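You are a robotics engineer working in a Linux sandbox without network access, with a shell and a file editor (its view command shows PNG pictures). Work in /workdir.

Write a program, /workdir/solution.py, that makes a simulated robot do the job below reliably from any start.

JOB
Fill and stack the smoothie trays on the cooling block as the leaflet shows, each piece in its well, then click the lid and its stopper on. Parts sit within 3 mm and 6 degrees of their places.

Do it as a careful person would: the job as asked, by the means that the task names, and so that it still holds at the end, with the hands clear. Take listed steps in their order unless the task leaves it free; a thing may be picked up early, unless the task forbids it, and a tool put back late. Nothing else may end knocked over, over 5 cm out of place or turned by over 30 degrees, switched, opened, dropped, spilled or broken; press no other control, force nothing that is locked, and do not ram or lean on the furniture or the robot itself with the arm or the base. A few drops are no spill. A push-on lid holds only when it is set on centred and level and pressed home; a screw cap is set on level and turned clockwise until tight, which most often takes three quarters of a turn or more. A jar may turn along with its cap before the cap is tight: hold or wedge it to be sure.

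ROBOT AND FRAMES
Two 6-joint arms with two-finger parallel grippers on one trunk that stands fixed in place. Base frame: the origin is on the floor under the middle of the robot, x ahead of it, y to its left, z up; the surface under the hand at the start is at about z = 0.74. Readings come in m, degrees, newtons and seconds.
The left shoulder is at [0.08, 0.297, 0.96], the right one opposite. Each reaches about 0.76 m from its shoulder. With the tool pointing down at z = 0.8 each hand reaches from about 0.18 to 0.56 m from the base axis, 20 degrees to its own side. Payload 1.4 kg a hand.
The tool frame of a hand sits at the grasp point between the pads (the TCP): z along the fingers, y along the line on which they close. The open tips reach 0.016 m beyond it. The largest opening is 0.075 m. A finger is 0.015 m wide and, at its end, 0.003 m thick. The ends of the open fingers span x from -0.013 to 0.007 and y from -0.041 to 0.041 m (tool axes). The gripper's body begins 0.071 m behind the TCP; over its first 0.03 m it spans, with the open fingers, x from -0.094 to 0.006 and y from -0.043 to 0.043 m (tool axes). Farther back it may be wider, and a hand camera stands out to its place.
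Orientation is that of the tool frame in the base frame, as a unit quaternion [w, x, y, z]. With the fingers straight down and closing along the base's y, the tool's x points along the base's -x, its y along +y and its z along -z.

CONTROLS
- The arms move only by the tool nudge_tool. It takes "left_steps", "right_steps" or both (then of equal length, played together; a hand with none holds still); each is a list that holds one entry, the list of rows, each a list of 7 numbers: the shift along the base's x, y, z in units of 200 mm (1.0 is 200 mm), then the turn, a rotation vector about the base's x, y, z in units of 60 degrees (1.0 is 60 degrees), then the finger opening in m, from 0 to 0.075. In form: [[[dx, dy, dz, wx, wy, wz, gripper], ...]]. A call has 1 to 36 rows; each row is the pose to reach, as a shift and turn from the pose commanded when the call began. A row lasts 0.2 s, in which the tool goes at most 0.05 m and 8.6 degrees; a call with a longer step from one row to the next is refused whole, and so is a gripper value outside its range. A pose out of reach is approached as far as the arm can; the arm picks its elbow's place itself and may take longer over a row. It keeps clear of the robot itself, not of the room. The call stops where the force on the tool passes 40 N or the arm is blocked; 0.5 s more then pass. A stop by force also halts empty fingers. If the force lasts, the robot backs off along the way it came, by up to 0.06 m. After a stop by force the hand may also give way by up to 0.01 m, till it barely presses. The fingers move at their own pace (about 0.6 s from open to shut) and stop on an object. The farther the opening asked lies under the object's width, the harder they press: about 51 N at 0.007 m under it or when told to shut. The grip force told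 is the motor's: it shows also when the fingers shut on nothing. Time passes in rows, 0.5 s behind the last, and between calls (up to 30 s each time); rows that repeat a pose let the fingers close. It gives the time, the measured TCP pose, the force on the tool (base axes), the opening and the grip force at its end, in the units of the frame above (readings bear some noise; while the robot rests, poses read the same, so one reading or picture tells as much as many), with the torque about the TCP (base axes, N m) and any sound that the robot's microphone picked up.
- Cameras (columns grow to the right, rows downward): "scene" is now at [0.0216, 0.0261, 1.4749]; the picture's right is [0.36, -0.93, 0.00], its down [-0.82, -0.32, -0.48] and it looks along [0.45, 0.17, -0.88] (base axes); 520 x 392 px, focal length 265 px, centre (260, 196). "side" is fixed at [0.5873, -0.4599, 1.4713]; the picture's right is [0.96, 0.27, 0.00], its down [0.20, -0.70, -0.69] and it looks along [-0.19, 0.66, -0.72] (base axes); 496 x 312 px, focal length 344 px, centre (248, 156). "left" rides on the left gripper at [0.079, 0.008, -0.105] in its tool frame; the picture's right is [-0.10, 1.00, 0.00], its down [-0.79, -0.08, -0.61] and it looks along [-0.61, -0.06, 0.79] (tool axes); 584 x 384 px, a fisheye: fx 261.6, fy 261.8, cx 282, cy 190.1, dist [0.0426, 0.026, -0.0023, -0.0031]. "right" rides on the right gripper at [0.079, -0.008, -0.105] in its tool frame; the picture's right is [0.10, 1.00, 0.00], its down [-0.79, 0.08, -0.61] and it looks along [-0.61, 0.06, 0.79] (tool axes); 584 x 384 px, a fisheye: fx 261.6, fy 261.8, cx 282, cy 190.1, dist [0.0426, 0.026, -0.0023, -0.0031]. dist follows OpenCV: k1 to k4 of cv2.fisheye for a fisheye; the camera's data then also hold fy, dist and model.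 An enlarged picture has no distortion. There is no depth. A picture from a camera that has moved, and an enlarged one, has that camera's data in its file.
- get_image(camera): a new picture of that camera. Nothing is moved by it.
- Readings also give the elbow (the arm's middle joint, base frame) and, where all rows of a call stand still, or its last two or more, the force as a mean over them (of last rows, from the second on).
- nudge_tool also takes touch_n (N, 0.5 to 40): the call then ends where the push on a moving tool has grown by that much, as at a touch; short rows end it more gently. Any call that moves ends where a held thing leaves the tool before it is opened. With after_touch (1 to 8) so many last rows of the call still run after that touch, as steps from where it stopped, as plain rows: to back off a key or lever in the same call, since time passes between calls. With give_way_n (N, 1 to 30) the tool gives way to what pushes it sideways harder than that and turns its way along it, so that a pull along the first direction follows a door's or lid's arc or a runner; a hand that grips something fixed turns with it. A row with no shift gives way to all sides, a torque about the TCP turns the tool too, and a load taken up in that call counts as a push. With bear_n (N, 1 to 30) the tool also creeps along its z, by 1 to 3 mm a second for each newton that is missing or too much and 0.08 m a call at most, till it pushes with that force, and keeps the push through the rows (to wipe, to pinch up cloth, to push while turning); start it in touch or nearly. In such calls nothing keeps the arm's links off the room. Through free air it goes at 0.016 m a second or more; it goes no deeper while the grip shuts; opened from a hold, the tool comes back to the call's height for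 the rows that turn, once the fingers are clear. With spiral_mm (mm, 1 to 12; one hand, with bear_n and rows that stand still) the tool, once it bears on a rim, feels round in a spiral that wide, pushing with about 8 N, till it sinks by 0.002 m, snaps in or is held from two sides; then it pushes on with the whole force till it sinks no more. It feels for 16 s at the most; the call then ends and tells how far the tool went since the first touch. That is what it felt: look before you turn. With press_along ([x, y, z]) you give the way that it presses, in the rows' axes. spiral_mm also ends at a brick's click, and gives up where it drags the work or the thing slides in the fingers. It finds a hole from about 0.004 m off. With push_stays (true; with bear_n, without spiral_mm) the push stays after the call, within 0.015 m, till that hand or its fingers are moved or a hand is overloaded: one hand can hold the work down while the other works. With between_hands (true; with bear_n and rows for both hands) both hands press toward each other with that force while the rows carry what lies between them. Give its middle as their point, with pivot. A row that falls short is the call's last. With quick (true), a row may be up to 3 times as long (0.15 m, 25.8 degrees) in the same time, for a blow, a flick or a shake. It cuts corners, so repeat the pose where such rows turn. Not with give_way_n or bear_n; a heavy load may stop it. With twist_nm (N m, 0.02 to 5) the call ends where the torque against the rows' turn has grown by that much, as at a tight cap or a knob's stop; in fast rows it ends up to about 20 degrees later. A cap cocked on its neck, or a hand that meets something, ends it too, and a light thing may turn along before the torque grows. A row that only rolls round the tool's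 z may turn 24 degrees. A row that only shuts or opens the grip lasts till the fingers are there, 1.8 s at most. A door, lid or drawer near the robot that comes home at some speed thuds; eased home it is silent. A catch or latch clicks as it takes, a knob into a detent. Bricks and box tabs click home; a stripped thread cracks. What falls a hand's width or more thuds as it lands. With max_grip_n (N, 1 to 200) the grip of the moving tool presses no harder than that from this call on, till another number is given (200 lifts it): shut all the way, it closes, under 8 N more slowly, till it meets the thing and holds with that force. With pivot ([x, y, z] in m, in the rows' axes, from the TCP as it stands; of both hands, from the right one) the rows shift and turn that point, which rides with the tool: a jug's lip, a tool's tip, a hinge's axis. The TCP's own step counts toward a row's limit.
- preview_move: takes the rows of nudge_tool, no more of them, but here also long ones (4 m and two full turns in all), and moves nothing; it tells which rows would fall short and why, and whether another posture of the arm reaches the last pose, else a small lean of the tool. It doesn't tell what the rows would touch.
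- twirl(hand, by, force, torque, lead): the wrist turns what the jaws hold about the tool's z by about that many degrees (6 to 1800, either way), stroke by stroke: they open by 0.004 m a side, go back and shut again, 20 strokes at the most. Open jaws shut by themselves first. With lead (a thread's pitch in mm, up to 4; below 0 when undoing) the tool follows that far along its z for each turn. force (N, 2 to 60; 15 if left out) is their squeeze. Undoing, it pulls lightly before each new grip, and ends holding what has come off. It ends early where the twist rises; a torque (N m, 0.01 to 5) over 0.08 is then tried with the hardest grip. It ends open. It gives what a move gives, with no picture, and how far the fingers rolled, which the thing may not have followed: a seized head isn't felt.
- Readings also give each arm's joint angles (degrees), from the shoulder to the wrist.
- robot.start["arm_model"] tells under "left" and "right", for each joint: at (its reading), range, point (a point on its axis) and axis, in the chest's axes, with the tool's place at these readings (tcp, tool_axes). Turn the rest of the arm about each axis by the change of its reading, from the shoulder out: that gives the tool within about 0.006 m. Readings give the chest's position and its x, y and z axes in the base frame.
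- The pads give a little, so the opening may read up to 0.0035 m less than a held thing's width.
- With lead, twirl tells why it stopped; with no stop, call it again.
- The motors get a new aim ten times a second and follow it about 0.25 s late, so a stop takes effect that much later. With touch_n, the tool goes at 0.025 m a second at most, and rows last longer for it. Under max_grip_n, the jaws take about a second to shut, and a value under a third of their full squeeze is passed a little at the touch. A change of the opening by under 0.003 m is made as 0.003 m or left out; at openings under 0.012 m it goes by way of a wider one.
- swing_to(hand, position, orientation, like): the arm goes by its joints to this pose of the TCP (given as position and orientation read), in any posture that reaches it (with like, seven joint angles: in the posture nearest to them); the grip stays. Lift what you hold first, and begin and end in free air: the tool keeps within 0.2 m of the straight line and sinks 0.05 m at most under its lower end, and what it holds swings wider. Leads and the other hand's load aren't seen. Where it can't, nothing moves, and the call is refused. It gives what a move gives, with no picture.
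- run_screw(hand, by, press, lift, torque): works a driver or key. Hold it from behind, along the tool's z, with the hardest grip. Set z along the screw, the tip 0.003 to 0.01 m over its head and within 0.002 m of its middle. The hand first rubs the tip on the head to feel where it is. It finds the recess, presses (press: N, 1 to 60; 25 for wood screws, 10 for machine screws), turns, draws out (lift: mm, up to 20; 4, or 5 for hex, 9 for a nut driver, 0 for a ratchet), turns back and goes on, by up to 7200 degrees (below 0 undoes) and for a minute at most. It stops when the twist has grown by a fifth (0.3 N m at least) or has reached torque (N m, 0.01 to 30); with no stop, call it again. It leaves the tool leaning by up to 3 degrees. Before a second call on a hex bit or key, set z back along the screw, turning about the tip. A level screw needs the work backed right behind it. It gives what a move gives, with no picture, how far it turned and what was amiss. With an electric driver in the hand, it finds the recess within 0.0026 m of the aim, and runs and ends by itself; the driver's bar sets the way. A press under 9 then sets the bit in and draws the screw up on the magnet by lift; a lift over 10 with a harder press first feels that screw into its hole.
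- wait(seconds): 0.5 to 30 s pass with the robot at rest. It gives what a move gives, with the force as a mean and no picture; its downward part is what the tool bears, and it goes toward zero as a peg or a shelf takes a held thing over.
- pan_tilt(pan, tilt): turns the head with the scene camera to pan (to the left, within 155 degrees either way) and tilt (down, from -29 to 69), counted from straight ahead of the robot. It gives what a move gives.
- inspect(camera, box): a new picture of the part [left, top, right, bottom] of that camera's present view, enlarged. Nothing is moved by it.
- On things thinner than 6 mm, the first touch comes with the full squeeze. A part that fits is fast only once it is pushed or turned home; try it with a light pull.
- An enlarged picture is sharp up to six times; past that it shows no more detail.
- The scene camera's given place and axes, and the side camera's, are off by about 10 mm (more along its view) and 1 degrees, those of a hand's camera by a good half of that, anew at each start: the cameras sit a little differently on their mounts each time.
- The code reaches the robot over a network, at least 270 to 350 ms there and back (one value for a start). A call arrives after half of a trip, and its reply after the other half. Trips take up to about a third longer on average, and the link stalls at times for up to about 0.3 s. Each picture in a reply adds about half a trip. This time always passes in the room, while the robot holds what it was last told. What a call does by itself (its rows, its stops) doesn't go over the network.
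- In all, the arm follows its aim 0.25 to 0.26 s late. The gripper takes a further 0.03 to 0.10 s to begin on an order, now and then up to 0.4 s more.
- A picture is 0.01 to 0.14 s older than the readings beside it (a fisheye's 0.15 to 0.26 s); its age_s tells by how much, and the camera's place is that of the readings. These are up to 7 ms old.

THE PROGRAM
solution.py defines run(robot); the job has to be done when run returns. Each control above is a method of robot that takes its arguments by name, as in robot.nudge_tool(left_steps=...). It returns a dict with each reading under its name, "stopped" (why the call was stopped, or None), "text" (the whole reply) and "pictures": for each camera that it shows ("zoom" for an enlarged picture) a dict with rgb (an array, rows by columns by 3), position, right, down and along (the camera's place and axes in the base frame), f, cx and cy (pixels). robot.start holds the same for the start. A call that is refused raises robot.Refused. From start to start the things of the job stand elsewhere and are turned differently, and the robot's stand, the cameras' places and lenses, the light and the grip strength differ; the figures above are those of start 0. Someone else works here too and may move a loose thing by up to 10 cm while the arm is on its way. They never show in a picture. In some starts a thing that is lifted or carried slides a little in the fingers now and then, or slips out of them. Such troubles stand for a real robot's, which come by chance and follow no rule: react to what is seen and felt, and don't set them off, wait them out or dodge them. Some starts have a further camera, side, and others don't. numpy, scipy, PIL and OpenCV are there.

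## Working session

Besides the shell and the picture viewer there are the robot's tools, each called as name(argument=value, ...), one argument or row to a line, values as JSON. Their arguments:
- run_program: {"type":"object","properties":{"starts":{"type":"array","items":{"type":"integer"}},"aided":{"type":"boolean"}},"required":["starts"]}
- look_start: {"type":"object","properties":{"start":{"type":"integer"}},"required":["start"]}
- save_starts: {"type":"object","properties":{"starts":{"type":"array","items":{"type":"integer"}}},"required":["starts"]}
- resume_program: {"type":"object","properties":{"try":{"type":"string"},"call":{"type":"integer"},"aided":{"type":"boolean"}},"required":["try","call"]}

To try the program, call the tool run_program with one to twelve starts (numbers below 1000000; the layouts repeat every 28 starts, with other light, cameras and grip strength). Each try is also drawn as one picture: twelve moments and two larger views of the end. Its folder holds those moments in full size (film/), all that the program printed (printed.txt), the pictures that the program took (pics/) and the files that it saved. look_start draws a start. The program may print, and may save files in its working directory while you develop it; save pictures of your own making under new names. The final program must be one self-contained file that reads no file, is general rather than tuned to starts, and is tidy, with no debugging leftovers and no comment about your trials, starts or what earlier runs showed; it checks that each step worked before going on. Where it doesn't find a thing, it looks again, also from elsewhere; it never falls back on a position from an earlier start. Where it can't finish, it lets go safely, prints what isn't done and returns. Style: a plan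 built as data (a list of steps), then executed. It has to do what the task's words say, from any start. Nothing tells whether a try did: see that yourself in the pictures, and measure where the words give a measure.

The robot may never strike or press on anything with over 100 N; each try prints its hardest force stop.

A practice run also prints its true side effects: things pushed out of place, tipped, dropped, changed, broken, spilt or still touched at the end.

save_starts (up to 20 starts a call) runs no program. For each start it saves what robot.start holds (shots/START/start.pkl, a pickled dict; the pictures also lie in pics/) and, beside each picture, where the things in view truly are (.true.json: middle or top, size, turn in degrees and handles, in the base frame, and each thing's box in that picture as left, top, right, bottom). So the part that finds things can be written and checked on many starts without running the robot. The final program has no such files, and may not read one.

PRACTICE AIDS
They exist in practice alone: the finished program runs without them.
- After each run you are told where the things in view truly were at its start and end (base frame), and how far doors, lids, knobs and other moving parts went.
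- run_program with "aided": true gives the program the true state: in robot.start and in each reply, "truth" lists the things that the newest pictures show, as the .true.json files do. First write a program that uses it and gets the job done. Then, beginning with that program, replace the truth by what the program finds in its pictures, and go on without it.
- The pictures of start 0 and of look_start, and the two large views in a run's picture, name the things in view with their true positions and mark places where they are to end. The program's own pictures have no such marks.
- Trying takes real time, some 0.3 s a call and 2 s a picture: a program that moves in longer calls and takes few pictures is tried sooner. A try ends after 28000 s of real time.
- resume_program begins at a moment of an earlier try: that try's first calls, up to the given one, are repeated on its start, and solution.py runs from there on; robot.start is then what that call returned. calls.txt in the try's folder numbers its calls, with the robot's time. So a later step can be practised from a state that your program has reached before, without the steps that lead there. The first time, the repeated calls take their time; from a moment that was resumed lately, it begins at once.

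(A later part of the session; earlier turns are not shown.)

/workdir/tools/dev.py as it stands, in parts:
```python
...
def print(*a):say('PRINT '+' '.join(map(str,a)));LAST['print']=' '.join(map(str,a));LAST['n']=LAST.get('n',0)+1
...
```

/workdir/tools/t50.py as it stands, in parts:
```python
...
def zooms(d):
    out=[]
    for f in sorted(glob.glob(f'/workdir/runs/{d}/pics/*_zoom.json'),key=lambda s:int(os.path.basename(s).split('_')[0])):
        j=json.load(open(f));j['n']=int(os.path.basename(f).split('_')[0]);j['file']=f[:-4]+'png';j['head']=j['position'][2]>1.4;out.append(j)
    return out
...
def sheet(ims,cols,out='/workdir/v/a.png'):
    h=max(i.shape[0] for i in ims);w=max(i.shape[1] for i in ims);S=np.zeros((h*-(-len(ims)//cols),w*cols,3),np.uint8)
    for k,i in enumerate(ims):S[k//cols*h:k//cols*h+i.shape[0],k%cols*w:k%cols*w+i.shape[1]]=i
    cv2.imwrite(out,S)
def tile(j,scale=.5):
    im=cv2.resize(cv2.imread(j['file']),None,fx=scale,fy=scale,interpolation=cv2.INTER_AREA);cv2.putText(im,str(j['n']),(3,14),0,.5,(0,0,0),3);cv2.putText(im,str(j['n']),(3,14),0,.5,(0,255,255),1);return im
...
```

run_program(
  starts=[68648,70049,71450,72851,74252,75653,77054,78455,79856,81257,82658,84059],
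)

```text
start 68648: the program ran to its end; ended at 2105 s after 1125 calls; force stops 0; side effects: none; picture: runs/077_start68648/film.png
truly, at the start (base frame, m): cooling block middle [0.405, 0.185, 0.755], turned -88.0 degrees; yellow freezer tray middle [0.575, 0.572, 0.766], turned -105.0 degrees; banana round middle [0.332, -0.137, 0.76], turned 10.0 degrees; banana round middle [0.329, -0.079, 0.76], turned 13.0 degrees; banana round middle [0.332, -0.022, 0.76], turned 11.0 degrees; large date middle [0.384, -0.08, 0.758], turned -8.0 degrees; large date middle [0.385, -0.023, 0.758], turned 0.0 degrees; green freezer tray middle [0.44, 0.382, 0.768], turned 0.0 degrees; banana round middle [0.332, 0.032, 0.76], turned 11.0 degrees; dried apricot middle [0.277, -0.081, 0.758], turned -10.0 degrees; banana round middle [0.259, -0.146, 0.76], turned -145.0 degrees; brazil nut middle [0.385, -0.19, 0.758], turned -1.0 degrees; brazil nut middle [0.386, -0.138, 0.758], turned 1.0 degrees; pink freezer tray middle [0.297, 0.626, 0.768], turned -1.0 degrees; dried apricot middle [0.221, -0.024, 0.751], turned 62.0 degrees; banana round middle [0.223, -0.079, 0.755], turned 13.0 degrees
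truly, at the end (base frame, m): cooling block middle [0.405, 0.185, 0.755], turned -88.0 degrees; yellow freezer tray middle [0.404, 0.185, 0.783], turned -88.0 degrees; banana round middle [0.429, 0.236, 0.813], turned 61.0 degrees; banana round middle [0.429, 0.239, 0.782], turned -13.0 degrees; banana round middle [0.38, 0.132, 0.782], turned 148.0 degrees; large date middle [0.373, 0.234, 0.842], turned -88.0 degrees; large date middle [0.435, 0.137, 0.78], turned -88.0 degrees; green freezer tray middle [0.404, 0.184, 0.814], turned -88.0 degrees; banana round middle [0.404, 0.186, 0.782], turned 82.0 degrees; dried apricot middle [0.405, 0.184, 0.811], turned 29.0 degrees; banana round middle [0.378, 0.132, 0.813], turned -88.0 degrees; brazil nut middle [0.374, 0.233, 0.811], turned 92.0 degrees; brazil nut middle [0.435, 0.135, 0.811], turned -88.0 degrees; pink freezer tray middle [0.404, 0.184, 0.845], turned -88.0 degrees; dried apricot middle [0.376, 0.132, 0.842], turned 110.0 degrees; banana round middle [0.403, 0.185, 0.844], turned 109.0 degrees
date in the yellow tray (long 2): the date is no longer where it was
pink tray on the green tray: the left arm did not get there: stopped in row 14 (left hand): the held thing left the tool; the commanded pose is now the measured one
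All steps are done.

start 70049: the program ran to its end; ended at 2656 s after 1360 calls; force stops 0; side effects: none; picture: runs/077_start70049/film.png
truly, at the start (base frame, m): cooling block middle [0.459, 0.183, 0.755], turned -88.0 degrees; yellow freezer tray middle [0.548, 0.569, 0.768], turned 66.0 degrees; banana round middle [0.348, -0.201, 0.76], turned 130.0 degrees; banana round middle [0.379, -0.078, 0.76], turned 13.0 degrees; banana round middle [0.431, -0.019, 0.76], turned 105.0 degrees; large date middle [0.447, -0.078, 0.758], turned -59.0 degrees; large date middle [0.263, -0.098, 0.749], turned 96.0 degrees; green freezer tray middle [0.488, 0.38, 0.768], turned 1.0 degrees; banana round middle [0.363, -0.005, 0.76], turned 68.0 degrees; dried apricot middle [0.327, -0.08, 0.758], turned -10.0 degrees; banana round middle [0.26, -0.198, 0.755], turned -101.0 degrees; brazil nut middle [0.435, -0.19, 0.758], turned -1.0 degrees; brazil nut middle [0.436, -0.138, 0.758], turned 1.0 degrees; pink freezer tray middle [0.361, 0.567, 0.768], turned -89.0 degrees; dried apricot middle [0.297, 0.015, 0.758], turned 154.0 degrees; banana round middle [0.326, -0.134, 0.76], turned -11.0 degrees
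truly, at the end (base frame, m): cooling block middle [0.459, 0.183, 0.755], turned -88.0 degrees; yellow freezer tray middle [0.459, 0.184, 0.783], turned 92.0 degrees; banana round middle [0.435, 0.132, 0.813], turned 172.0 degrees; banana round middle [0.484, 0.237, 0.782], turned 50.0 degrees; banana round middle [0.459, 0.184, 0.782], turned 126.0 degrees; large date middle [0.49, 0.134, 0.78], turned -87.0 degrees; large date middle [0.491, 0.135, 0.842], turned -87.0 degrees; green freezer tray middle [0.459, 0.184, 0.814], turned -88.0 degrees; banana round middle [0.433, 0.131, 0.782], turned 81.0 degrees; dried apricot middle [0.484, 0.238, 0.842], turned 39.0 degrees; banana round middle [0.458, 0.185, 0.844], turned 143.0 degrees; brazil nut middle [0.489, 0.135, 0.811], turned -87.0 degrees; brazil nut middle [0.427, 0.232, 0.811], turned 92.0 degrees; pink freezer tray middle [0.458, 0.184, 0.845], turned 92.0 degrees; dried apricot middle [0.433, 0.131, 0.842], turned -45.0 degrees; banana round middle [0.483, 0.237, 0.813], turned 34.0 degrees
date in the pink tray (long 2): the fingers did not get round the date
lid on the pink tray: the lid did not click
All steps are done.

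start 71450: the program ran to its end; ended at 2304 s after 1192 calls; force stops 0; side effects: none; picture: runs/077_start71450/film.png
truly, at the start (base frame, m): cooling block middle [0.382, 0.123, 0.755], turned -167.0 degrees; yellow freezer tray middle [0.472, 0.518, 0.768], turned -90.0 degrees; banana round middle [0.332, -0.187, 0.76], turned 10.0 degrees; banana round middle [0.329, -0.129, 0.76], turned 13.0 degrees; banana round middle [0.332, -0.072, 0.76], turned 11.0 degrees; large date middle [0.384, -0.13, 0.758], turned -8.0 degrees; large date middle [0.385, -0.073, 0.758], turned 0.0 degrees; green freezer tray middle [0.406, 0.332, 0.768], turned -168.0 degrees; banana round middle [0.332, -0.018, 0.76], turned 11.0 degrees; dried apricot middle [0.277, -0.131, 0.758], turned -10.0 degrees; banana round middle [0.276, -0.24, 0.76], turned -16.0 degrees; brazil nut middle [0.45, -0.236, 0.758], turned 128.0 degrees; brazil nut middle [0.359, -0.252, 0.758], turned 73.0 degrees; pink freezer tray middle [0.312, 0.519, 0.768], turned -90.0 degrees; dried apricot middle [0.222, -0.115, 0.751], turned 44.0 degrees; banana round middle [0.276, -0.184, 0.76], turned -11.0 degrees
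truly, at the end (base frame, m): cooling block middle [0.382, 0.123, 0.755], turned -167.0 degrees; yellow freezer tray middle [0.382, 0.123, 0.783], turned -167.0 degrees; banana round middle [0.439, 0.108, 0.813], turned 23.0 degrees; banana round middle [0.438, 0.108, 0.782], turned -27.0 degrees; banana round middle [0.326, 0.136, 0.782], turned -55.0 degrees; large date middle [0.425, 0.162, 0.842], turned 13.0 degrees; large date middle [0.339, 0.084, 0.78], turned 13.0 degrees; green freezer tray middle [0.383, 0.123, 0.814], turned -167.0 degrees; banana round middle [0.382, 0.122, 0.782], turned 42.0 degrees; dried apricot middle [0.326, 0.139, 0.842], turned -117.0 degrees; banana round middle [0.382, 0.124, 0.844], turned -50.0 degrees; brazil nut middle [0.34, 0.083, 0.811], turned -168.0 degrees; brazil nut middle [0.425, 0.162, 0.811], turned 12.0 degrees; pink freezer tray middle [0.383, 0.123, 0.845], turned -167.0 degrees; dried apricot middle [0.439, 0.109, 0.842], turned -82.0 degrees; banana round middle [0.325, 0.137, 0.813], turned -27.0 degrees
date in the pink tray (long 2): the fingers did not get round the date
date in the pink tray (long 2): the fingers did not get round the date
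date in the pink tray (long 2): the date is not in the hand as it should be
All steps are done.

start 72851: the program ran to its end; ended at 2535 s after 1276 calls; force stops 0; side effects: none; picture: runs/077_start72851/film.png
truly, at the start (base frame, m): cooling block middle [0.461, 0.185, 0.755], turned -95.0 degrees; yellow freezer tray middle [0.525, 0.57, 0.768], turned -90.0 degrees; banana round middle [0.382, -0.137, 0.76], turned 10.0 degrees; banana round middle [0.335, -0.093, 0.76], turned -1.0 degrees; banana round middle [0.33, -0.02, 0.76], turned -115.0 degrees; large date middle [0.434, -0.08, 0.758], turned -8.0 degrees; large date middle [0.275, -0.09, 0.749], turned -93.0 degrees; green freezer tray middle [0.49, 0.382, 0.768], turned 0.0 degrees; banana round middle [0.348, 0.075, 0.755], turned -143.0 degrees; dried apricot middle [0.444, -0.023, 0.758], turned -102.0 degrees; banana round middle [0.274, -0.188, 0.755], turned 101.0 degrees; brazil nut middle [0.435, -0.19, 0.758], turned -1.0 degrees; brazil nut middle [0.436, -0.138, 0.758], turned 1.0 degrees; pink freezer tray middle [0.337, 0.56, 0.768], turned -74.0 degrees; dried apricot middle [0.271, -0.021, 0.751], turned -116.0 degrees; banana round middle [0.275, 0.059, 0.755], turned 150.0 degrees
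truly, at the end (base frame, m): cooling block middle [0.461, 0.185, 0.755], turned -95.0 degrees; yellow freezer tray middle [0.461, 0.186, 0.783], turned -95.0 degrees; banana round middle [0.492, 0.235, 0.813], turned 61.0 degrees; banana round middle [0.429, 0.137, 0.813], turned 23.0 degrees; banana round middle [0.493, 0.235, 0.782], turned -65.0 degrees; large date middle [0.485, 0.133, 0.78], turned -94.0 degrees; large date middle [0.436, 0.238, 0.842], turned 85.0 degrees; green freezer tray middle [0.461, 0.186, 0.814], turned -95.0 degrees; banana round middle [0.46, 0.186, 0.782], turned 50.0 degrees; dried apricot middle [0.462, 0.185, 0.811], turned -86.0 degrees; banana round middle [0.46, 0.185, 0.844], turned -168.0 degrees; brazil nut middle [0.484, 0.133, 0.811], turned -95.0 degrees; brazil nut middle [0.437, 0.238, 0.811], turned 84.0 degrees; pink freezer tray middle [0.46, 0.186, 0.845], turned -95.0 degrees; dried apricot middle [0.492, 0.234, 0.842], turned 50.0 degrees; banana round middle [0.43, 0.137, 0.782], turned -86.0 degrees
banana in the pink tray (middle): the fingers did not close on the banana
All steps are done.

start 74252: the program ran to its end; ended at 2262 s after 1149 calls; force stops 0; side effects: none; picture: runs/077_start74252/film.png
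truly, at the start (base frame, m): cooling block middle [0.391, 0.153, 0.755], turned 168.0 degrees; yellow freezer tray middle [0.525, 0.52, 0.768], turned -90.0 degrees; banana round middle [0.382, -0.186, 0.76], turned 10.0 degrees; banana round middle [0.379, -0.128, 0.76], turned 13.0 degrees; banana round middle [0.382, -0.071, 0.76], turned 11.0 degrees; large date middle [0.436, -0.049, 0.758], turned 141.0 degrees; large date middle [0.273, -0.074, 0.748], turned -99.0 degrees; green freezer tray middle [0.49, 0.332, 0.768], turned 0.0 degrees; banana round middle [0.272, -0.162, 0.755], turned 12.0 degrees; dried apricot middle [0.327, -0.13, 0.758], turned -10.0 degrees; banana round middle [0.437, -0.25, 0.76], turned -100.0 degrees; brazil nut middle [0.563, -0.257, 0.758], turned -132.0 degrees; brazil nut middle [0.447, 0.031, 0.751], turned 93.0 degrees; pink freezer tray middle [0.352, 0.546, 0.768], turned 177.0 degrees; dried apricot middle [0.324, -0.074, 0.758], turned -18.0 degrees; banana round middle [0.326, -0.184, 0.76], turned -11.0 degrees
truly, at the end (base frame, m): cooling block middle [0.391, 0.153, 0.755], turned 168.0 degrees; yellow freezer tray middle [0.39, 0.153, 0.783], turned 168.0 degrees; banana round middle [0.435, 0.115, 0.813], turned -8.0 degrees; banana round middle [0.345, 0.191, 0.782], turned -31.0 degrees; banana round middle [0.389, 0.152, 0.782], turned -38.0 degrees; large date middle [0.444, 0.171, 0.78], turned 168.0 degrees; large date middle [0.445, 0.173, 0.842], turned -12.0 degrees; green freezer tray middle [0.391, 0.153, 0.814], turned -12.0 degrees; banana round middle [0.39, 0.154, 0.844], turned -38.0 degrees; dried apricot middle [0.435, 0.115, 0.842], turned -61.0 degrees; banana round middle [0.346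, 0.189, 0.813], turned -21.0 degrees; brazil nut middle [0.445, 0.172, 0.811], turned 167.0 degrees; brazil nut middle [0.335, 0.135, 0.811], turned 167.0 degrees; pink freezer tray middle [0.391, 0.153, 0.845], turned 168.0 degrees; dried apricot middle [0.346, 0.191, 0.842], turned -120.0 degrees; banana round middle [0.435, 0.115, 0.782], turned 96.0 degrees
nut in the green tray (long 1): the fingers did not get round the nut
nut in the green tray (long 1): the nut is no longer where it was
banana in the green tray (round 1): the fingers did not close on the banana
banana in the green tray (round 2): the banana is no longer where it was
All steps are done.

start 75653: the program ran to its end; ended at 2113 s after 1101 calls; force stops 0; side effects: none; picture: runs/077_start75653/film.png
truly, at the start (base frame, m): cooling block middle [0.463, 0.236, 0.755], turned -87.0 degrees; yellow freezer tray middle [0.514, 0.621, 0.768], turned -92.0 degrees; banana round middle [0.382, -0.086, 0.76], turned 10.0 degrees; banana round middle [0.379, -0.028, 0.76], turned 13.0 degrees; banana round middle [0.382, 0.029, 0.76], turned 11.0 degrees; large date middle [0.434, -0.03, 0.758], turned -8.0 degrees; large date middle [0.435, 0.027, 0.758], turned 0.0 degrees; green freezer tray middle [0.407, 0.416, 0.768], turned 175.0 degrees; banana round middle [0.382, 0.082, 0.76], turned 11.0 degrees; dried apricot middle [0.327, -0.03, 0.758], turned -10.0 degrees; banana round middle [0.336, -0.152, 0.76], turned 83.0 degrees; brazil nut middle [0.435, -0.14, 0.758], turned -1.0 degrees; brazil nut middle [0.436, -0.088, 0.758], turned 1.0 degrees; pink freezer tray middle [0.354, 0.625, 0.768], turned -92.0 degrees; dried apricot middle [0.324, 0.026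, 0.758], turned -18.0 degrees; banana round middle [0.275, -0.088, 0.755], turned 173.0 degrees
truly, at the end (base frame, m): cooling block middle [0.463, 0.236, 0.755], turned -87.0 degrees; yellow freezer tray middle [0.462, 0.236, 0.783], turned -87.0 degrees; banana round middle [0.436, 0.183, 0.813], turned 47.0 degrees; banana round middle [0.487, 0.289, 0.782], turned 11.0 degrees; banana round middle [0.438, 0.183, 0.782], turned 45.0 degrees; large date middle [0.43, 0.285, 0.842], turned -88.0 degrees; large date middle [0.493, 0.187, 0.78], turned -87.0 degrees; green freezer tray middle [0.462, 0.236, 0.814], turned -87.0 degrees; banana round middle [0.462, 0.236, 0.782], turned 13.0 degrees; dried apricot middle [0.488, 0.289, 0.842], turned 49.0 degrees; banana round middle [0.486, 0.289, 0.813], turned 133.0 degrees; brazil nut middle [0.493, 0.188, 0.811], turned 93.0 degrees; brazil nut middle [0.431, 0.285, 0.811], turned -87.0 degrees; pink freezer tray middle [0.462, 0.236, 0.845], turned -87.0 degrees; dried apricot middle [0.436, 0.183, 0.842], turned 22.0 degrees; banana round middle [0.461, 0.237, 0.844], turned 33.0 degrees
banana in the pink tray (middle): the banana is not in the hand as it should be
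All steps are done.

start 77054: the program ran to its end; ended at 2244 s after 1201 calls; force stops 0; side effects: none; picture: runs/077_start77054/film.png
truly, at the start (base frame, m): cooling block middle [0.443, 0.186, 0.755], turned -151.0 degrees; yellow freezer tray middle [0.539, 0.569, 0.768], turned 43.0 degrees; banana round middle [0.332, -0.136, 0.76], turned 10.0 degrees; banana round middle [0.329, -0.078, 0.76], turned 13.0 degrees; banana round middle [0.332, -0.021, 0.76], turned 11.0 degrees; large date middle [0.384, -0.08, 0.758], turned -8.0 degrees; large date middle [0.385, -0.023, 0.758], turned 0.0 degrees; green freezer tray middle [0.44, 0.382, 0.768], turned 0.0 degrees; banana round middle [0.332, 0.032, 0.76], turned 11.0 degrees; dried apricot middle [0.223, -0.147, 0.752], turned 93.0 degrees; banana round middle [0.213, -0.196, 0.755], turned 94.0 degrees; brazil nut middle [0.403, -0.192, 0.758], turned 38.0 degrees; brazil nut middle [0.576, -0.237, 0.749], turned 40.0 degrees; pink freezer tray middle [0.315, 0.57, 0.768], turned -90.0 degrees; dried apricot middle [0.274, -0.024, 0.758], turned -18.0 degrees; banana round middle [0.212, -0.08, 0.755], turned -114.0 degrees
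truly, at the end (base frame, m): cooling block middle [0.443, 0.186, 0.755], turned -151.0 degrees; yellow freezer tray middle [0.443, 0.187, 0.783], turned 29.0 degrees; banana round middle [0.385, 0.187, 0.813], turned -2.0 degrees; banana round middle [0.501, 0.19, 0.782], turned -15.0 degrees; banana round middle [0.385, 0.185, 0.782], turned -38.0 degrees; large date middle [0.471, 0.237, 0.842], turned 30.0 degrees; large date middle [0.414, 0.137, 0.78], turned 29.0 degrees; green freezer tray middle [0.443, 0.187, 0.814], turned 29.0 degrees; banana round middle [0.444, 0.187, 0.782], turned 56.0 degrees; dried apricot middle [0.5, 0.19, 0.842], turned -134.0 degrees; banana round middle [0.442, 0.188, 0.844], turned -176.0 degrees; brazil nut middle [0.473, 0.237, 0.811], turned -152.0 degrees; brazil nut middle [0.413, 0.139, 0.811], turned 29.0 degrees; pink freezer tray middle [0.443, 0.187, 0.845], turned -151.0 degrees; dried apricot middle [0.384, 0.187, 0.842], turned 31.0 degrees; banana round middle [0.502, 0.19, 0.813], turned 152.0 degrees
All steps are done.

start 78455: the program ran to its end; ended at 4228 s after 2082 calls; force stops 0; side effects: none; picture: runs/077_start78455/film.png
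truly, at the start (base frame, m): cooling block middle [0.52, 0.118, 0.755], turned 5.0 degrees; yellow freezer tray middle [0.66, 0.515, 0.768], turned -36.0 degrees; banana round middle [0.432, -0.187, 0.76], turned 10.0 degrees; banana round middle [0.429, -0.129, 0.76], turned 13.0 degrees; banana round middle [0.485, -0.015, 0.76], turned -148.0 degrees; large date middle [0.491, -0.138, 0.758], turned 164.0 degrees; large date middle [0.449, -0.073, 0.758], turned -83.0 degrees; green freezer tray middle [0.54, 0.332, 0.768], turned 0.0 degrees; banana round middle [0.403, -0.026, 0.76], turned -21.0 degrees; dried apricot middle [0.377, -0.131, 0.758], turned -10.0 degrees; banana round middle [0.376, -0.24, 0.76], turned -16.0 degrees; brazil nut middle [0.485, -0.24, 0.758], turned -1.0 degrees; brazil nut middle [0.486, -0.188, 0.758], turned 1.0 degrees; pink freezer tray middle [0.415, 0.52, 0.768], turned -90.0 degrees; dried apricot middle [0.346, -0.061, 0.758], turned -44.0 degrees; banana round middle [0.376, -0.184, 0.76], turned -11.0 degrees
truly, at the end (base frame, m): cooling block middle [0.52, 0.118, 0.755], turned 5.0 degrees; yellow freezer tray middle [0.52, 0.119, 0.783], turned 5.0 degrees; banana round middle [0.432, -0.187, 0.76], turned 10.0 degrees; banana round middle [0.465, 0.142, 0.782], turned -25.0 degrees; banana round middle [0.52, 0.118, 0.782], turned -142.0 degrees; large date middle [0.492, -0.134, 0.758], turned 153.0 degrees; large date middle [0.567, 0.153, 0.78], turned 5.0 degrees; green freezer tray middle [0.519, 0.119, 0.814], turned 5.0 degrees; banana round middle [0.574, 0.097, 0.782], turned -19.0 degrees; dried apricot middle [0.377, -0.131, 0.758], turned -10.0 degrees; banana round middle [0.376, -0.24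, 0.76], turned -16.0 degrees; brazil nut middle [0.477, -0.16, 0.758], turned 16.0 degrees; brazil nut middle [0.486, -0.188, 0.758], turned 1.0 degrees; pink freezer tray middle [0.415, 0.52, 0.768], turned -90.0 degrees; dried apricot middle [0.346, -0.061, 0.758], turned -44.0 degrees; banana round middle [0.376, -0.184, 0.76], turned -11.0 degrees
date in the yellow tray (long 1): the fingers did not close on the date
nut in the green tray (long 1): the right arm did not get there: stopped in row 13 (right hand): the held thing left the tool; the commanded pose is now the measured one
nut in the green tray (long 1): the nut is no longer where it was
nut in the green tray (long 1): the nut is no longer where it was
nut in the green tray (long 1): the nut is no longer where it was
nut in the green tray (long 1): the nut is no longer where it was
nut in the green tray (long 1): the nut is no longer where it was
nut in the green tray (long 1): the nut is no longer where it was
nut in the green tray (long 1): the nut is no longer where it was
nut in the green tray (long 1): the nut is no longer where it was
nut in the green tray (long 1): the nut is no longer where it was
nut in the green tray (long 1): the nut is no longer where it was
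nut in the green tray (long 1): the nut is no longer where it was
nut in the green tray (long 1): the nut is no longer where it was
nut in the green tray (long 1): the nut is no longer where it was
nut in the green tray (long 1): the nut is no longer where it was
nut in the green tray (long 1): the nut is no longer where it was
nut in the green tray (long 1): the nut is no longer where it was
nut in the green tray (long 1): the nut is no longer where it was
Not done: nut in the green tray (long 1); nut in the green tray (long 2); apricot in the green tray (middle); banana in the green tray (round 1); banana in the green tray (round 2); pink tray on the green tray; date in the pink tray (long 1); date in the pink tray (long 2); banana in the pink tray (middle); apricot in the pink tray (round 1); apricot in the pink tray (round 2); lid on the pink tray; stopper on the lid

start 79856: the program ran to its end; ended at 2298 s after 1260 calls; force stops 0; side effects: none; picture: runs/077_start79856/film.png
truly, at the start (base frame, m): cooling block middle [0.481, 0.289, 0.755], turned 6.0 degrees; yellow freezer tray middle [0.525, 0.67, 0.768], turned -90.0 degrees; banana round middle [0.382, -0.037, 0.76], turned 10.0 degrees; banana round middle [0.379, 0.021, 0.76], turned 13.0 degrees; banana round middle [0.433, 0.181, 0.75], turned 22.0 degrees; large date middle [0.577, -0.119, 0.758], turned -48.0 degrees; large date middle [0.435, 0.077, 0.758], turned 0.0 degrees; green freezer tray middle [0.49, 0.482, 0.768], turned 0.0 degrees; banana round middle [0.373, 0.18, 0.75], turned 97.0 degrees; dried apricot middle [0.275, -0.037, 0.752], turned -99.0 degrees; banana round middle [0.326, -0.09, 0.76], turned -16.0 degrees; brazil nut middle [0.433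, 0.032, 0.758], turned 80.0 degrees; brazil nut middle [0.445, -0.025, 0.758], turned -106.0 degrees; pink freezer tray middle [0.365, 0.67, 0.768], turned -90.0 degrees; dried apricot middle [0.285, 0.185, 0.748], turned -95.0 degrees; banana round middle [0.326, -0.034, 0.76], turned -11.0 degrees
truly, at the end (base frame, m): cooling block middle [0.481, 0.289, 0.755], turned 6.0 degrees; yellow freezer tray middle [0.481, 0.289, 0.783], turned -174.0 degrees; banana round middle [0.427, 0.31, 0.813], turned -56.0 degrees; banana round middle [0.536, 0.268, 0.782], turned 72.0 degrees; banana round middle [0.482, 0.289, 0.782], turned -164.0 degrees; large date middle [0.435, 0.255, 0.842], turned 6.0 degrees; large date middle [0.529, 0.323, 0.78], turned 7.0 degrees; green freezer tray middle [0.481, 0.289, 0.814], turned 6.0 degrees; banana round middle [0.427, 0.311, 0.782], turned 94.0 degrees; dried apricot middle [0.428, 0.311, 0.842], turned -119.0 degrees; banana round middle [0.481, 0.289, 0.844], turned -15.0 degrees; brazil nut middle [0.528, 0.325, 0.811], turned -174.0 degrees; brazil nut middle [0.436, 0.256, 0.811], turned -174.0 degrees; pink freezer tray middle [0.48, 0.289, 0.845], turned -174.0 degrees; dried apricot middle [0.482, 0.29, 0.811], turned -140.0 degrees; banana round middle [0.536, 0.267, 0.813], turned 60.0 degrees
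nut in the green tray (long 1): the fingers did not close on the nut
nut in the green tray (long 1): the fingers did not close on the nut
nut in the green tray (long 1): the fingers did not close on the nut
nut in the green tray (long 1): the fingers did not close on the nut
nut in the green tray (long 1): the fingers did not close on the nut
nut in the green tray (long 2): the fingers did not get round the nut
All steps are done.

start 81257: the program ran to its end; ended at 2369 s after 1297 calls; force stops 0; side effects: none; picture: runs/077_start81257/film.png
truly, at the start (base frame, m): cooling block middle [0.485, 0.276, 0.755], turned -94.0 degrees; yellow freezer tray middle [0.58, 0.669, 0.768], turned -119.0 degrees; banana round middle [0.382, -0.037, 0.76], turned 10.0 degrees; banana round middle [0.436, -0.035, 0.76], turned -153.0 degrees; banana round middle [0.343, 0.076, 0.76], turned 33.0 degrees; large date middle [0.434, 0.02, 0.758], turned -8.0 degrees; large date middle [0.435, 0.077, 0.758], turned 0.0 degrees; green freezer tray middle [0.484, 0.479, 0.768], turned 2.0 degrees; banana round middle [0.382, 0.132, 0.76], turned 11.0 degrees; dried apricot middle [0.35, 0.023, 0.758], turned 163.0 degrees; banana round middle [0.326, -0.09, 0.76], turned -16.0 degrees; brazil nut middle [0.435, -0.09, 0.758], turned -1.0 degrees; brazil nut middle [0.618, -0.125, 0.754], turned 131.0 degrees; pink freezer tray middle [0.352, 0.704, 0.768], turned -78.0 degrees; dried apricot middle [0.276, 0.079, 0.753], turned 5.0 degrees; banana round middle [0.326, -0.034, 0.76], turned -11.0 degrees
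truly, at the end (base frame, m): cooling block middle [0.485, 0.276, 0.755], turned -94.0 degrees; yellow freezer tray middle [0.486, 0.276, 0.783], turned -94.0 degrees; banana round middle [0.516, 0.325, 0.813], turned 71.0 degrees; banana round middle [0.516, 0.326, 0.782], turned -108.0 degrees; banana round middle [0.454, 0.226, 0.782], turned 106.0 degrees; large date middle [0.511, 0.224, 0.78], turned -94.0 degrees; large date middle [0.461, 0.329, 0.78], turned 86.0 degrees; green freezer tray middle [0.486, 0.277, 0.814], turned -94.0 degrees; banana round middle [0.486, 0.276, 0.782], turned 40.0 degrees; dried apricot middle [0.454, 0.227, 0.842], turned -142.0 degrees; banana round middle [0.485, 0.275, 0.844], turned 40.0 degrees; brazil nut middle [0.51, 0.223, 0.811], turned -93.0 degrees; brazil nut middle [0.46, 0.328, 0.811], turned -95.0 degrees; pink freezer tray middle [0.485, 0.276, 0.845], turned -94.0 degrees; dried apricot middle [0.514, 0.325, 0.842], turned -56.0 degrees; banana round middle [0.453, 0.226, 0.813], turned 35.0 degrees
nut in the green tray (long 2): the nut is no longer where it was
nut in the green tray (long 2): the fingers did not close on the nut
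nut in the green tray (long 2): the right arm did not get there: stopped in row 3 (right hand): the held thing left the tool; the commanded pose is now the measured one
apricot in the pink tray (round 2): the apricot did not get down into its well
apricot in the pink tray (round 2): the fingers did not close on the apricot
All steps are done.

start 82658: the program ran to its end; ended at 2303 s after 1182 calls; force stops 0; side effects: none; picture: runs/077_start82658/film.png
truly, at the start (base frame, m): cooling block middle [0.48, 0.178, 0.755], turned -89.0 degrees; yellow freezer tray middle [0.575, 0.57, 0.768], turned -90.0 degrees; banana round middle [0.432, -0.137, 0.76], turned 10.0 degrees; banana round middle [0.429, -0.079, 0.76], turned 13.0 degrees; banana round middle [0.432, -0.022, 0.76], turned 11.0 degrees; large date middle [0.325, -0.136, 0.748], turned -89.0 degrees; large date middle [0.483, -0.126, 0.758], turned 104.0 degrees; green freezer tray middle [0.393, 0.363, 0.768], turned -8.0 degrees; banana round middle [0.324, 0.071, 0.75], turned -22.0 degrees; dried apricot middle [0.377, -0.081, 0.758], turned -10.0 degrees; banana round middle [0.343, -0.207, 0.76], turned 114.0 degrees; brazil nut middle [0.485, -0.19, 0.758], turned -1.0 degrees; brazil nut middle [0.603, -0.209, 0.758], turned 152.0 degrees; pink freezer tray middle [0.415, 0.57, 0.768], turned -90.0 degrees; dried apricot middle [0.323, -0.003, 0.752], turned 67.0 degrees; banana round middle [0.426, 0.043, 0.76], turned 2.0 degrees
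truly, at the end (base frame, m): cooling block middle [0.48, 0.178, 0.755], turned -89.0 degrees; yellow freezer tray middle [0.479, 0.179, 0.783], turned -90.0 degrees; banana round middle [0.503, 0.231, 0.813], turned 65.0 degrees; banana round middle [0.453, 0.126, 0.813], turned 65.0 degrees; banana round middle [0.505, 0.23, 0.782], turned 44.0 degrees; large date middle [0.508, 0.127, 0.842], turned 90.0 degrees; large date middle [0.509, 0.128, 0.78], turned 91.0 degrees; green freezer tray middle [0.479, 0.179, 0.814], turned -90.0 degrees; banana round middle [0.452, 0.128, 0.782], turned 80.0 degrees; dried apricot middle [0.506, 0.23, 0.842], turned 48.0 degrees; banana round middle [0.478, 0.179, 0.844], turned 125.0 degrees; brazil nut middle [0.449, 0.228, 0.811], turned 90.0 degrees; brazil nut middle [0.507, 0.129, 0.811], turned 89.0 degrees; pink freezer tray middle [0.479, 0.178, 0.845], turned -90.0 degrees; dried apricot middle [0.452, 0.125, 0.842], turned 2.0 degrees; banana round middle [0.48, 0.179, 0.782], turned 39.0 degrees
date in the yellow tray (long 2): the date is no longer where it was
All steps are done.

start 84059: the program ran to its end; ended at 2210 s after 1185 calls; force stops 0; side effects: none; picture: runs/077_start84059/film.png
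truly, at the start (base frame, m): cooling block middle [0.449, 0.176, 0.755], turned 176.0 degrees; yellow freezer tray middle [0.564, 0.562, 0.768], turned 164.0 degrees; banana round middle [0.382, -0.136, 0.76], turned 10.0 degrees; banana round middle [0.272, -0.096, 0.755], turned 158.0 degrees; banana round middle [0.382, -0.021, 0.76], turned 11.0 degrees; large date middle [0.434, -0.08, 0.758], turned -8.0 degrees; large date middle [0.435, -0.023, 0.758], turned 0.0 degrees; green freezer tray middle [0.49, 0.382, 0.768], turned 0.0 degrees; banana round middle [0.382, 0.032, 0.76], turned 11.0 degrees; dried apricot middle [0.327, -0.08, 0.758], turned -10.0 degrees; banana round middle [0.297, -0.184, 0.76], turned -11.0 degrees; brazil nut middle [0.435, -0.19, 0.758], turned -1.0 degrees; brazil nut middle [0.436, -0.138, 0.758], turned 1.0 degrees; pink freezer tray middle [0.325, 0.633, 0.768], turned -81.0 degrees; dried apricot middle [0.324, -0.024, 0.758], turned -18.0 degrees; banana round middle [0.326, -0.134, 0.76], turned -11.0 degrees
truly, at the end (base frame, m): cooling block middle [0.448, 0.177, 0.755], turned 176.0 degrees; yellow freezer tray middle [0.448, 0.177, 0.783], turned 176.0 degrees; banana round middle [0.498, 0.146, 0.813], turned -4.0 degrees; banana round middle [0.398, 0.208, 0.782], turned -156.0 degrees; banana round middle [0.497, 0.147, 0.782], turned -10.0 degrees; large date middle [0.499, 0.203, 0.842], turned -5.0 degrees; large date middle [0.397, 0.152, 0.78], turned -4.0 degrees; green freezer tray middle [0.447, 0.177, 0.814], turned -4.0 degrees; banana round middle [0.448, 0.176, 0.782], turned 60.0 degrees; dried apricot middle [0.499, 0.146, 0.842], turned 24.0 degrees; banana round middle [0.448, 0.177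, 0.844], turned 62.0 degrees; brazil nut middle [0.499, 0.202, 0.811], turned -3.0 degrees; brazil nut middle [0.396, 0.151, 0.811], turned 176.0 degrees; pink freezer tray middle [0.447, 0.177, 0.845], turned 176.0 degrees; dried apricot middle [0.399, 0.208, 0.842], turned -35.0 degrees; banana round middle [0.397, 0.208, 0.813], turned -56.0 degrees
date in the yellow tray (long 1): the fingers did not get round the date
lid on the pink tray: the lid did not click
lid on the pink tray: the lid did not click
All steps are done.
```

```bash
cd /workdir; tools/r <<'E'
from t50 import *
Zs=zooms('077_start78455');print(len(Zs))
print(' '.join(f"{j['n']}{'H' if j['head'] else 'h'}" for j in Zs if 500<j['n']<900))
hand=[j for j in Zs if not j['head'] and j['n']>520]
print(len(hand));sheet([tile(j,.5) for j in hand[:36]],6)
E
```

```text
1290
501h 512h 515h 516H 521h 522H 539H 540H 541H 542H 543H 544H 547h 558h 565H 566H 567H 568H 570h 572h 575H 576H 577H 578H 579H 580H 583H 584H 585H 586H 587H 588H 591H 592H 593H 594H 595H 596H 597H 601h 603H 604H 605H 606H 608h 610h 613H 614H 615H 616H 617H 618H 621H 622H 623H 624H 625H 626H 629H 630H 631H 632H 633H 634H 636H 637H 638H 639H 641h 643H 644H 645H 646H 648h 650H 651H 652H 653H 655h 658H 659H 660H 661H 663h 665H 666H 667H 668H 670h 672H 673H 674H 675H 678h 680H 681H 683H 684H 686h 688H 689H 690H 691H 693h 694H 697h 699H 700H 701H 702H 703H 705h 707h 711H 712H 713H 714H 715H 716H 719H 720H 721H 722H 723H 724H 727H 728H 729H 730H 731H 732H 734H 735H 736H 737H 739h 741H 742H 743H 744H 745H 747h 749H 750H 751H 752H 754h 756H 757H 758H 759H 762h 764H 765H 766H 767H 769h 771H 772H 773H 774H 777h 780H 781H 782H 783H 785h 787H 788H 789H 790H 793h 794H 797h 799H 800H 801H 802H 804h 806h 809H 810H 811H 812H 813H 814H 817H 818H 819H 820H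 821H 822H 825H 826H 827H 828H 829H 830H 832H 833H 834H 835H 837h 839H 840H 841H 842H 844h 846H 847H 848H 849H 851h 853H 854H 855H 856H 858h 861H 862H 863H 864H 866h 868H 869H 870H 871H 874h 876H 877H 878H 879H 881h 883H 884H 885H 886H 888h 889H 892h 895H 896H 897H 898H
182
```

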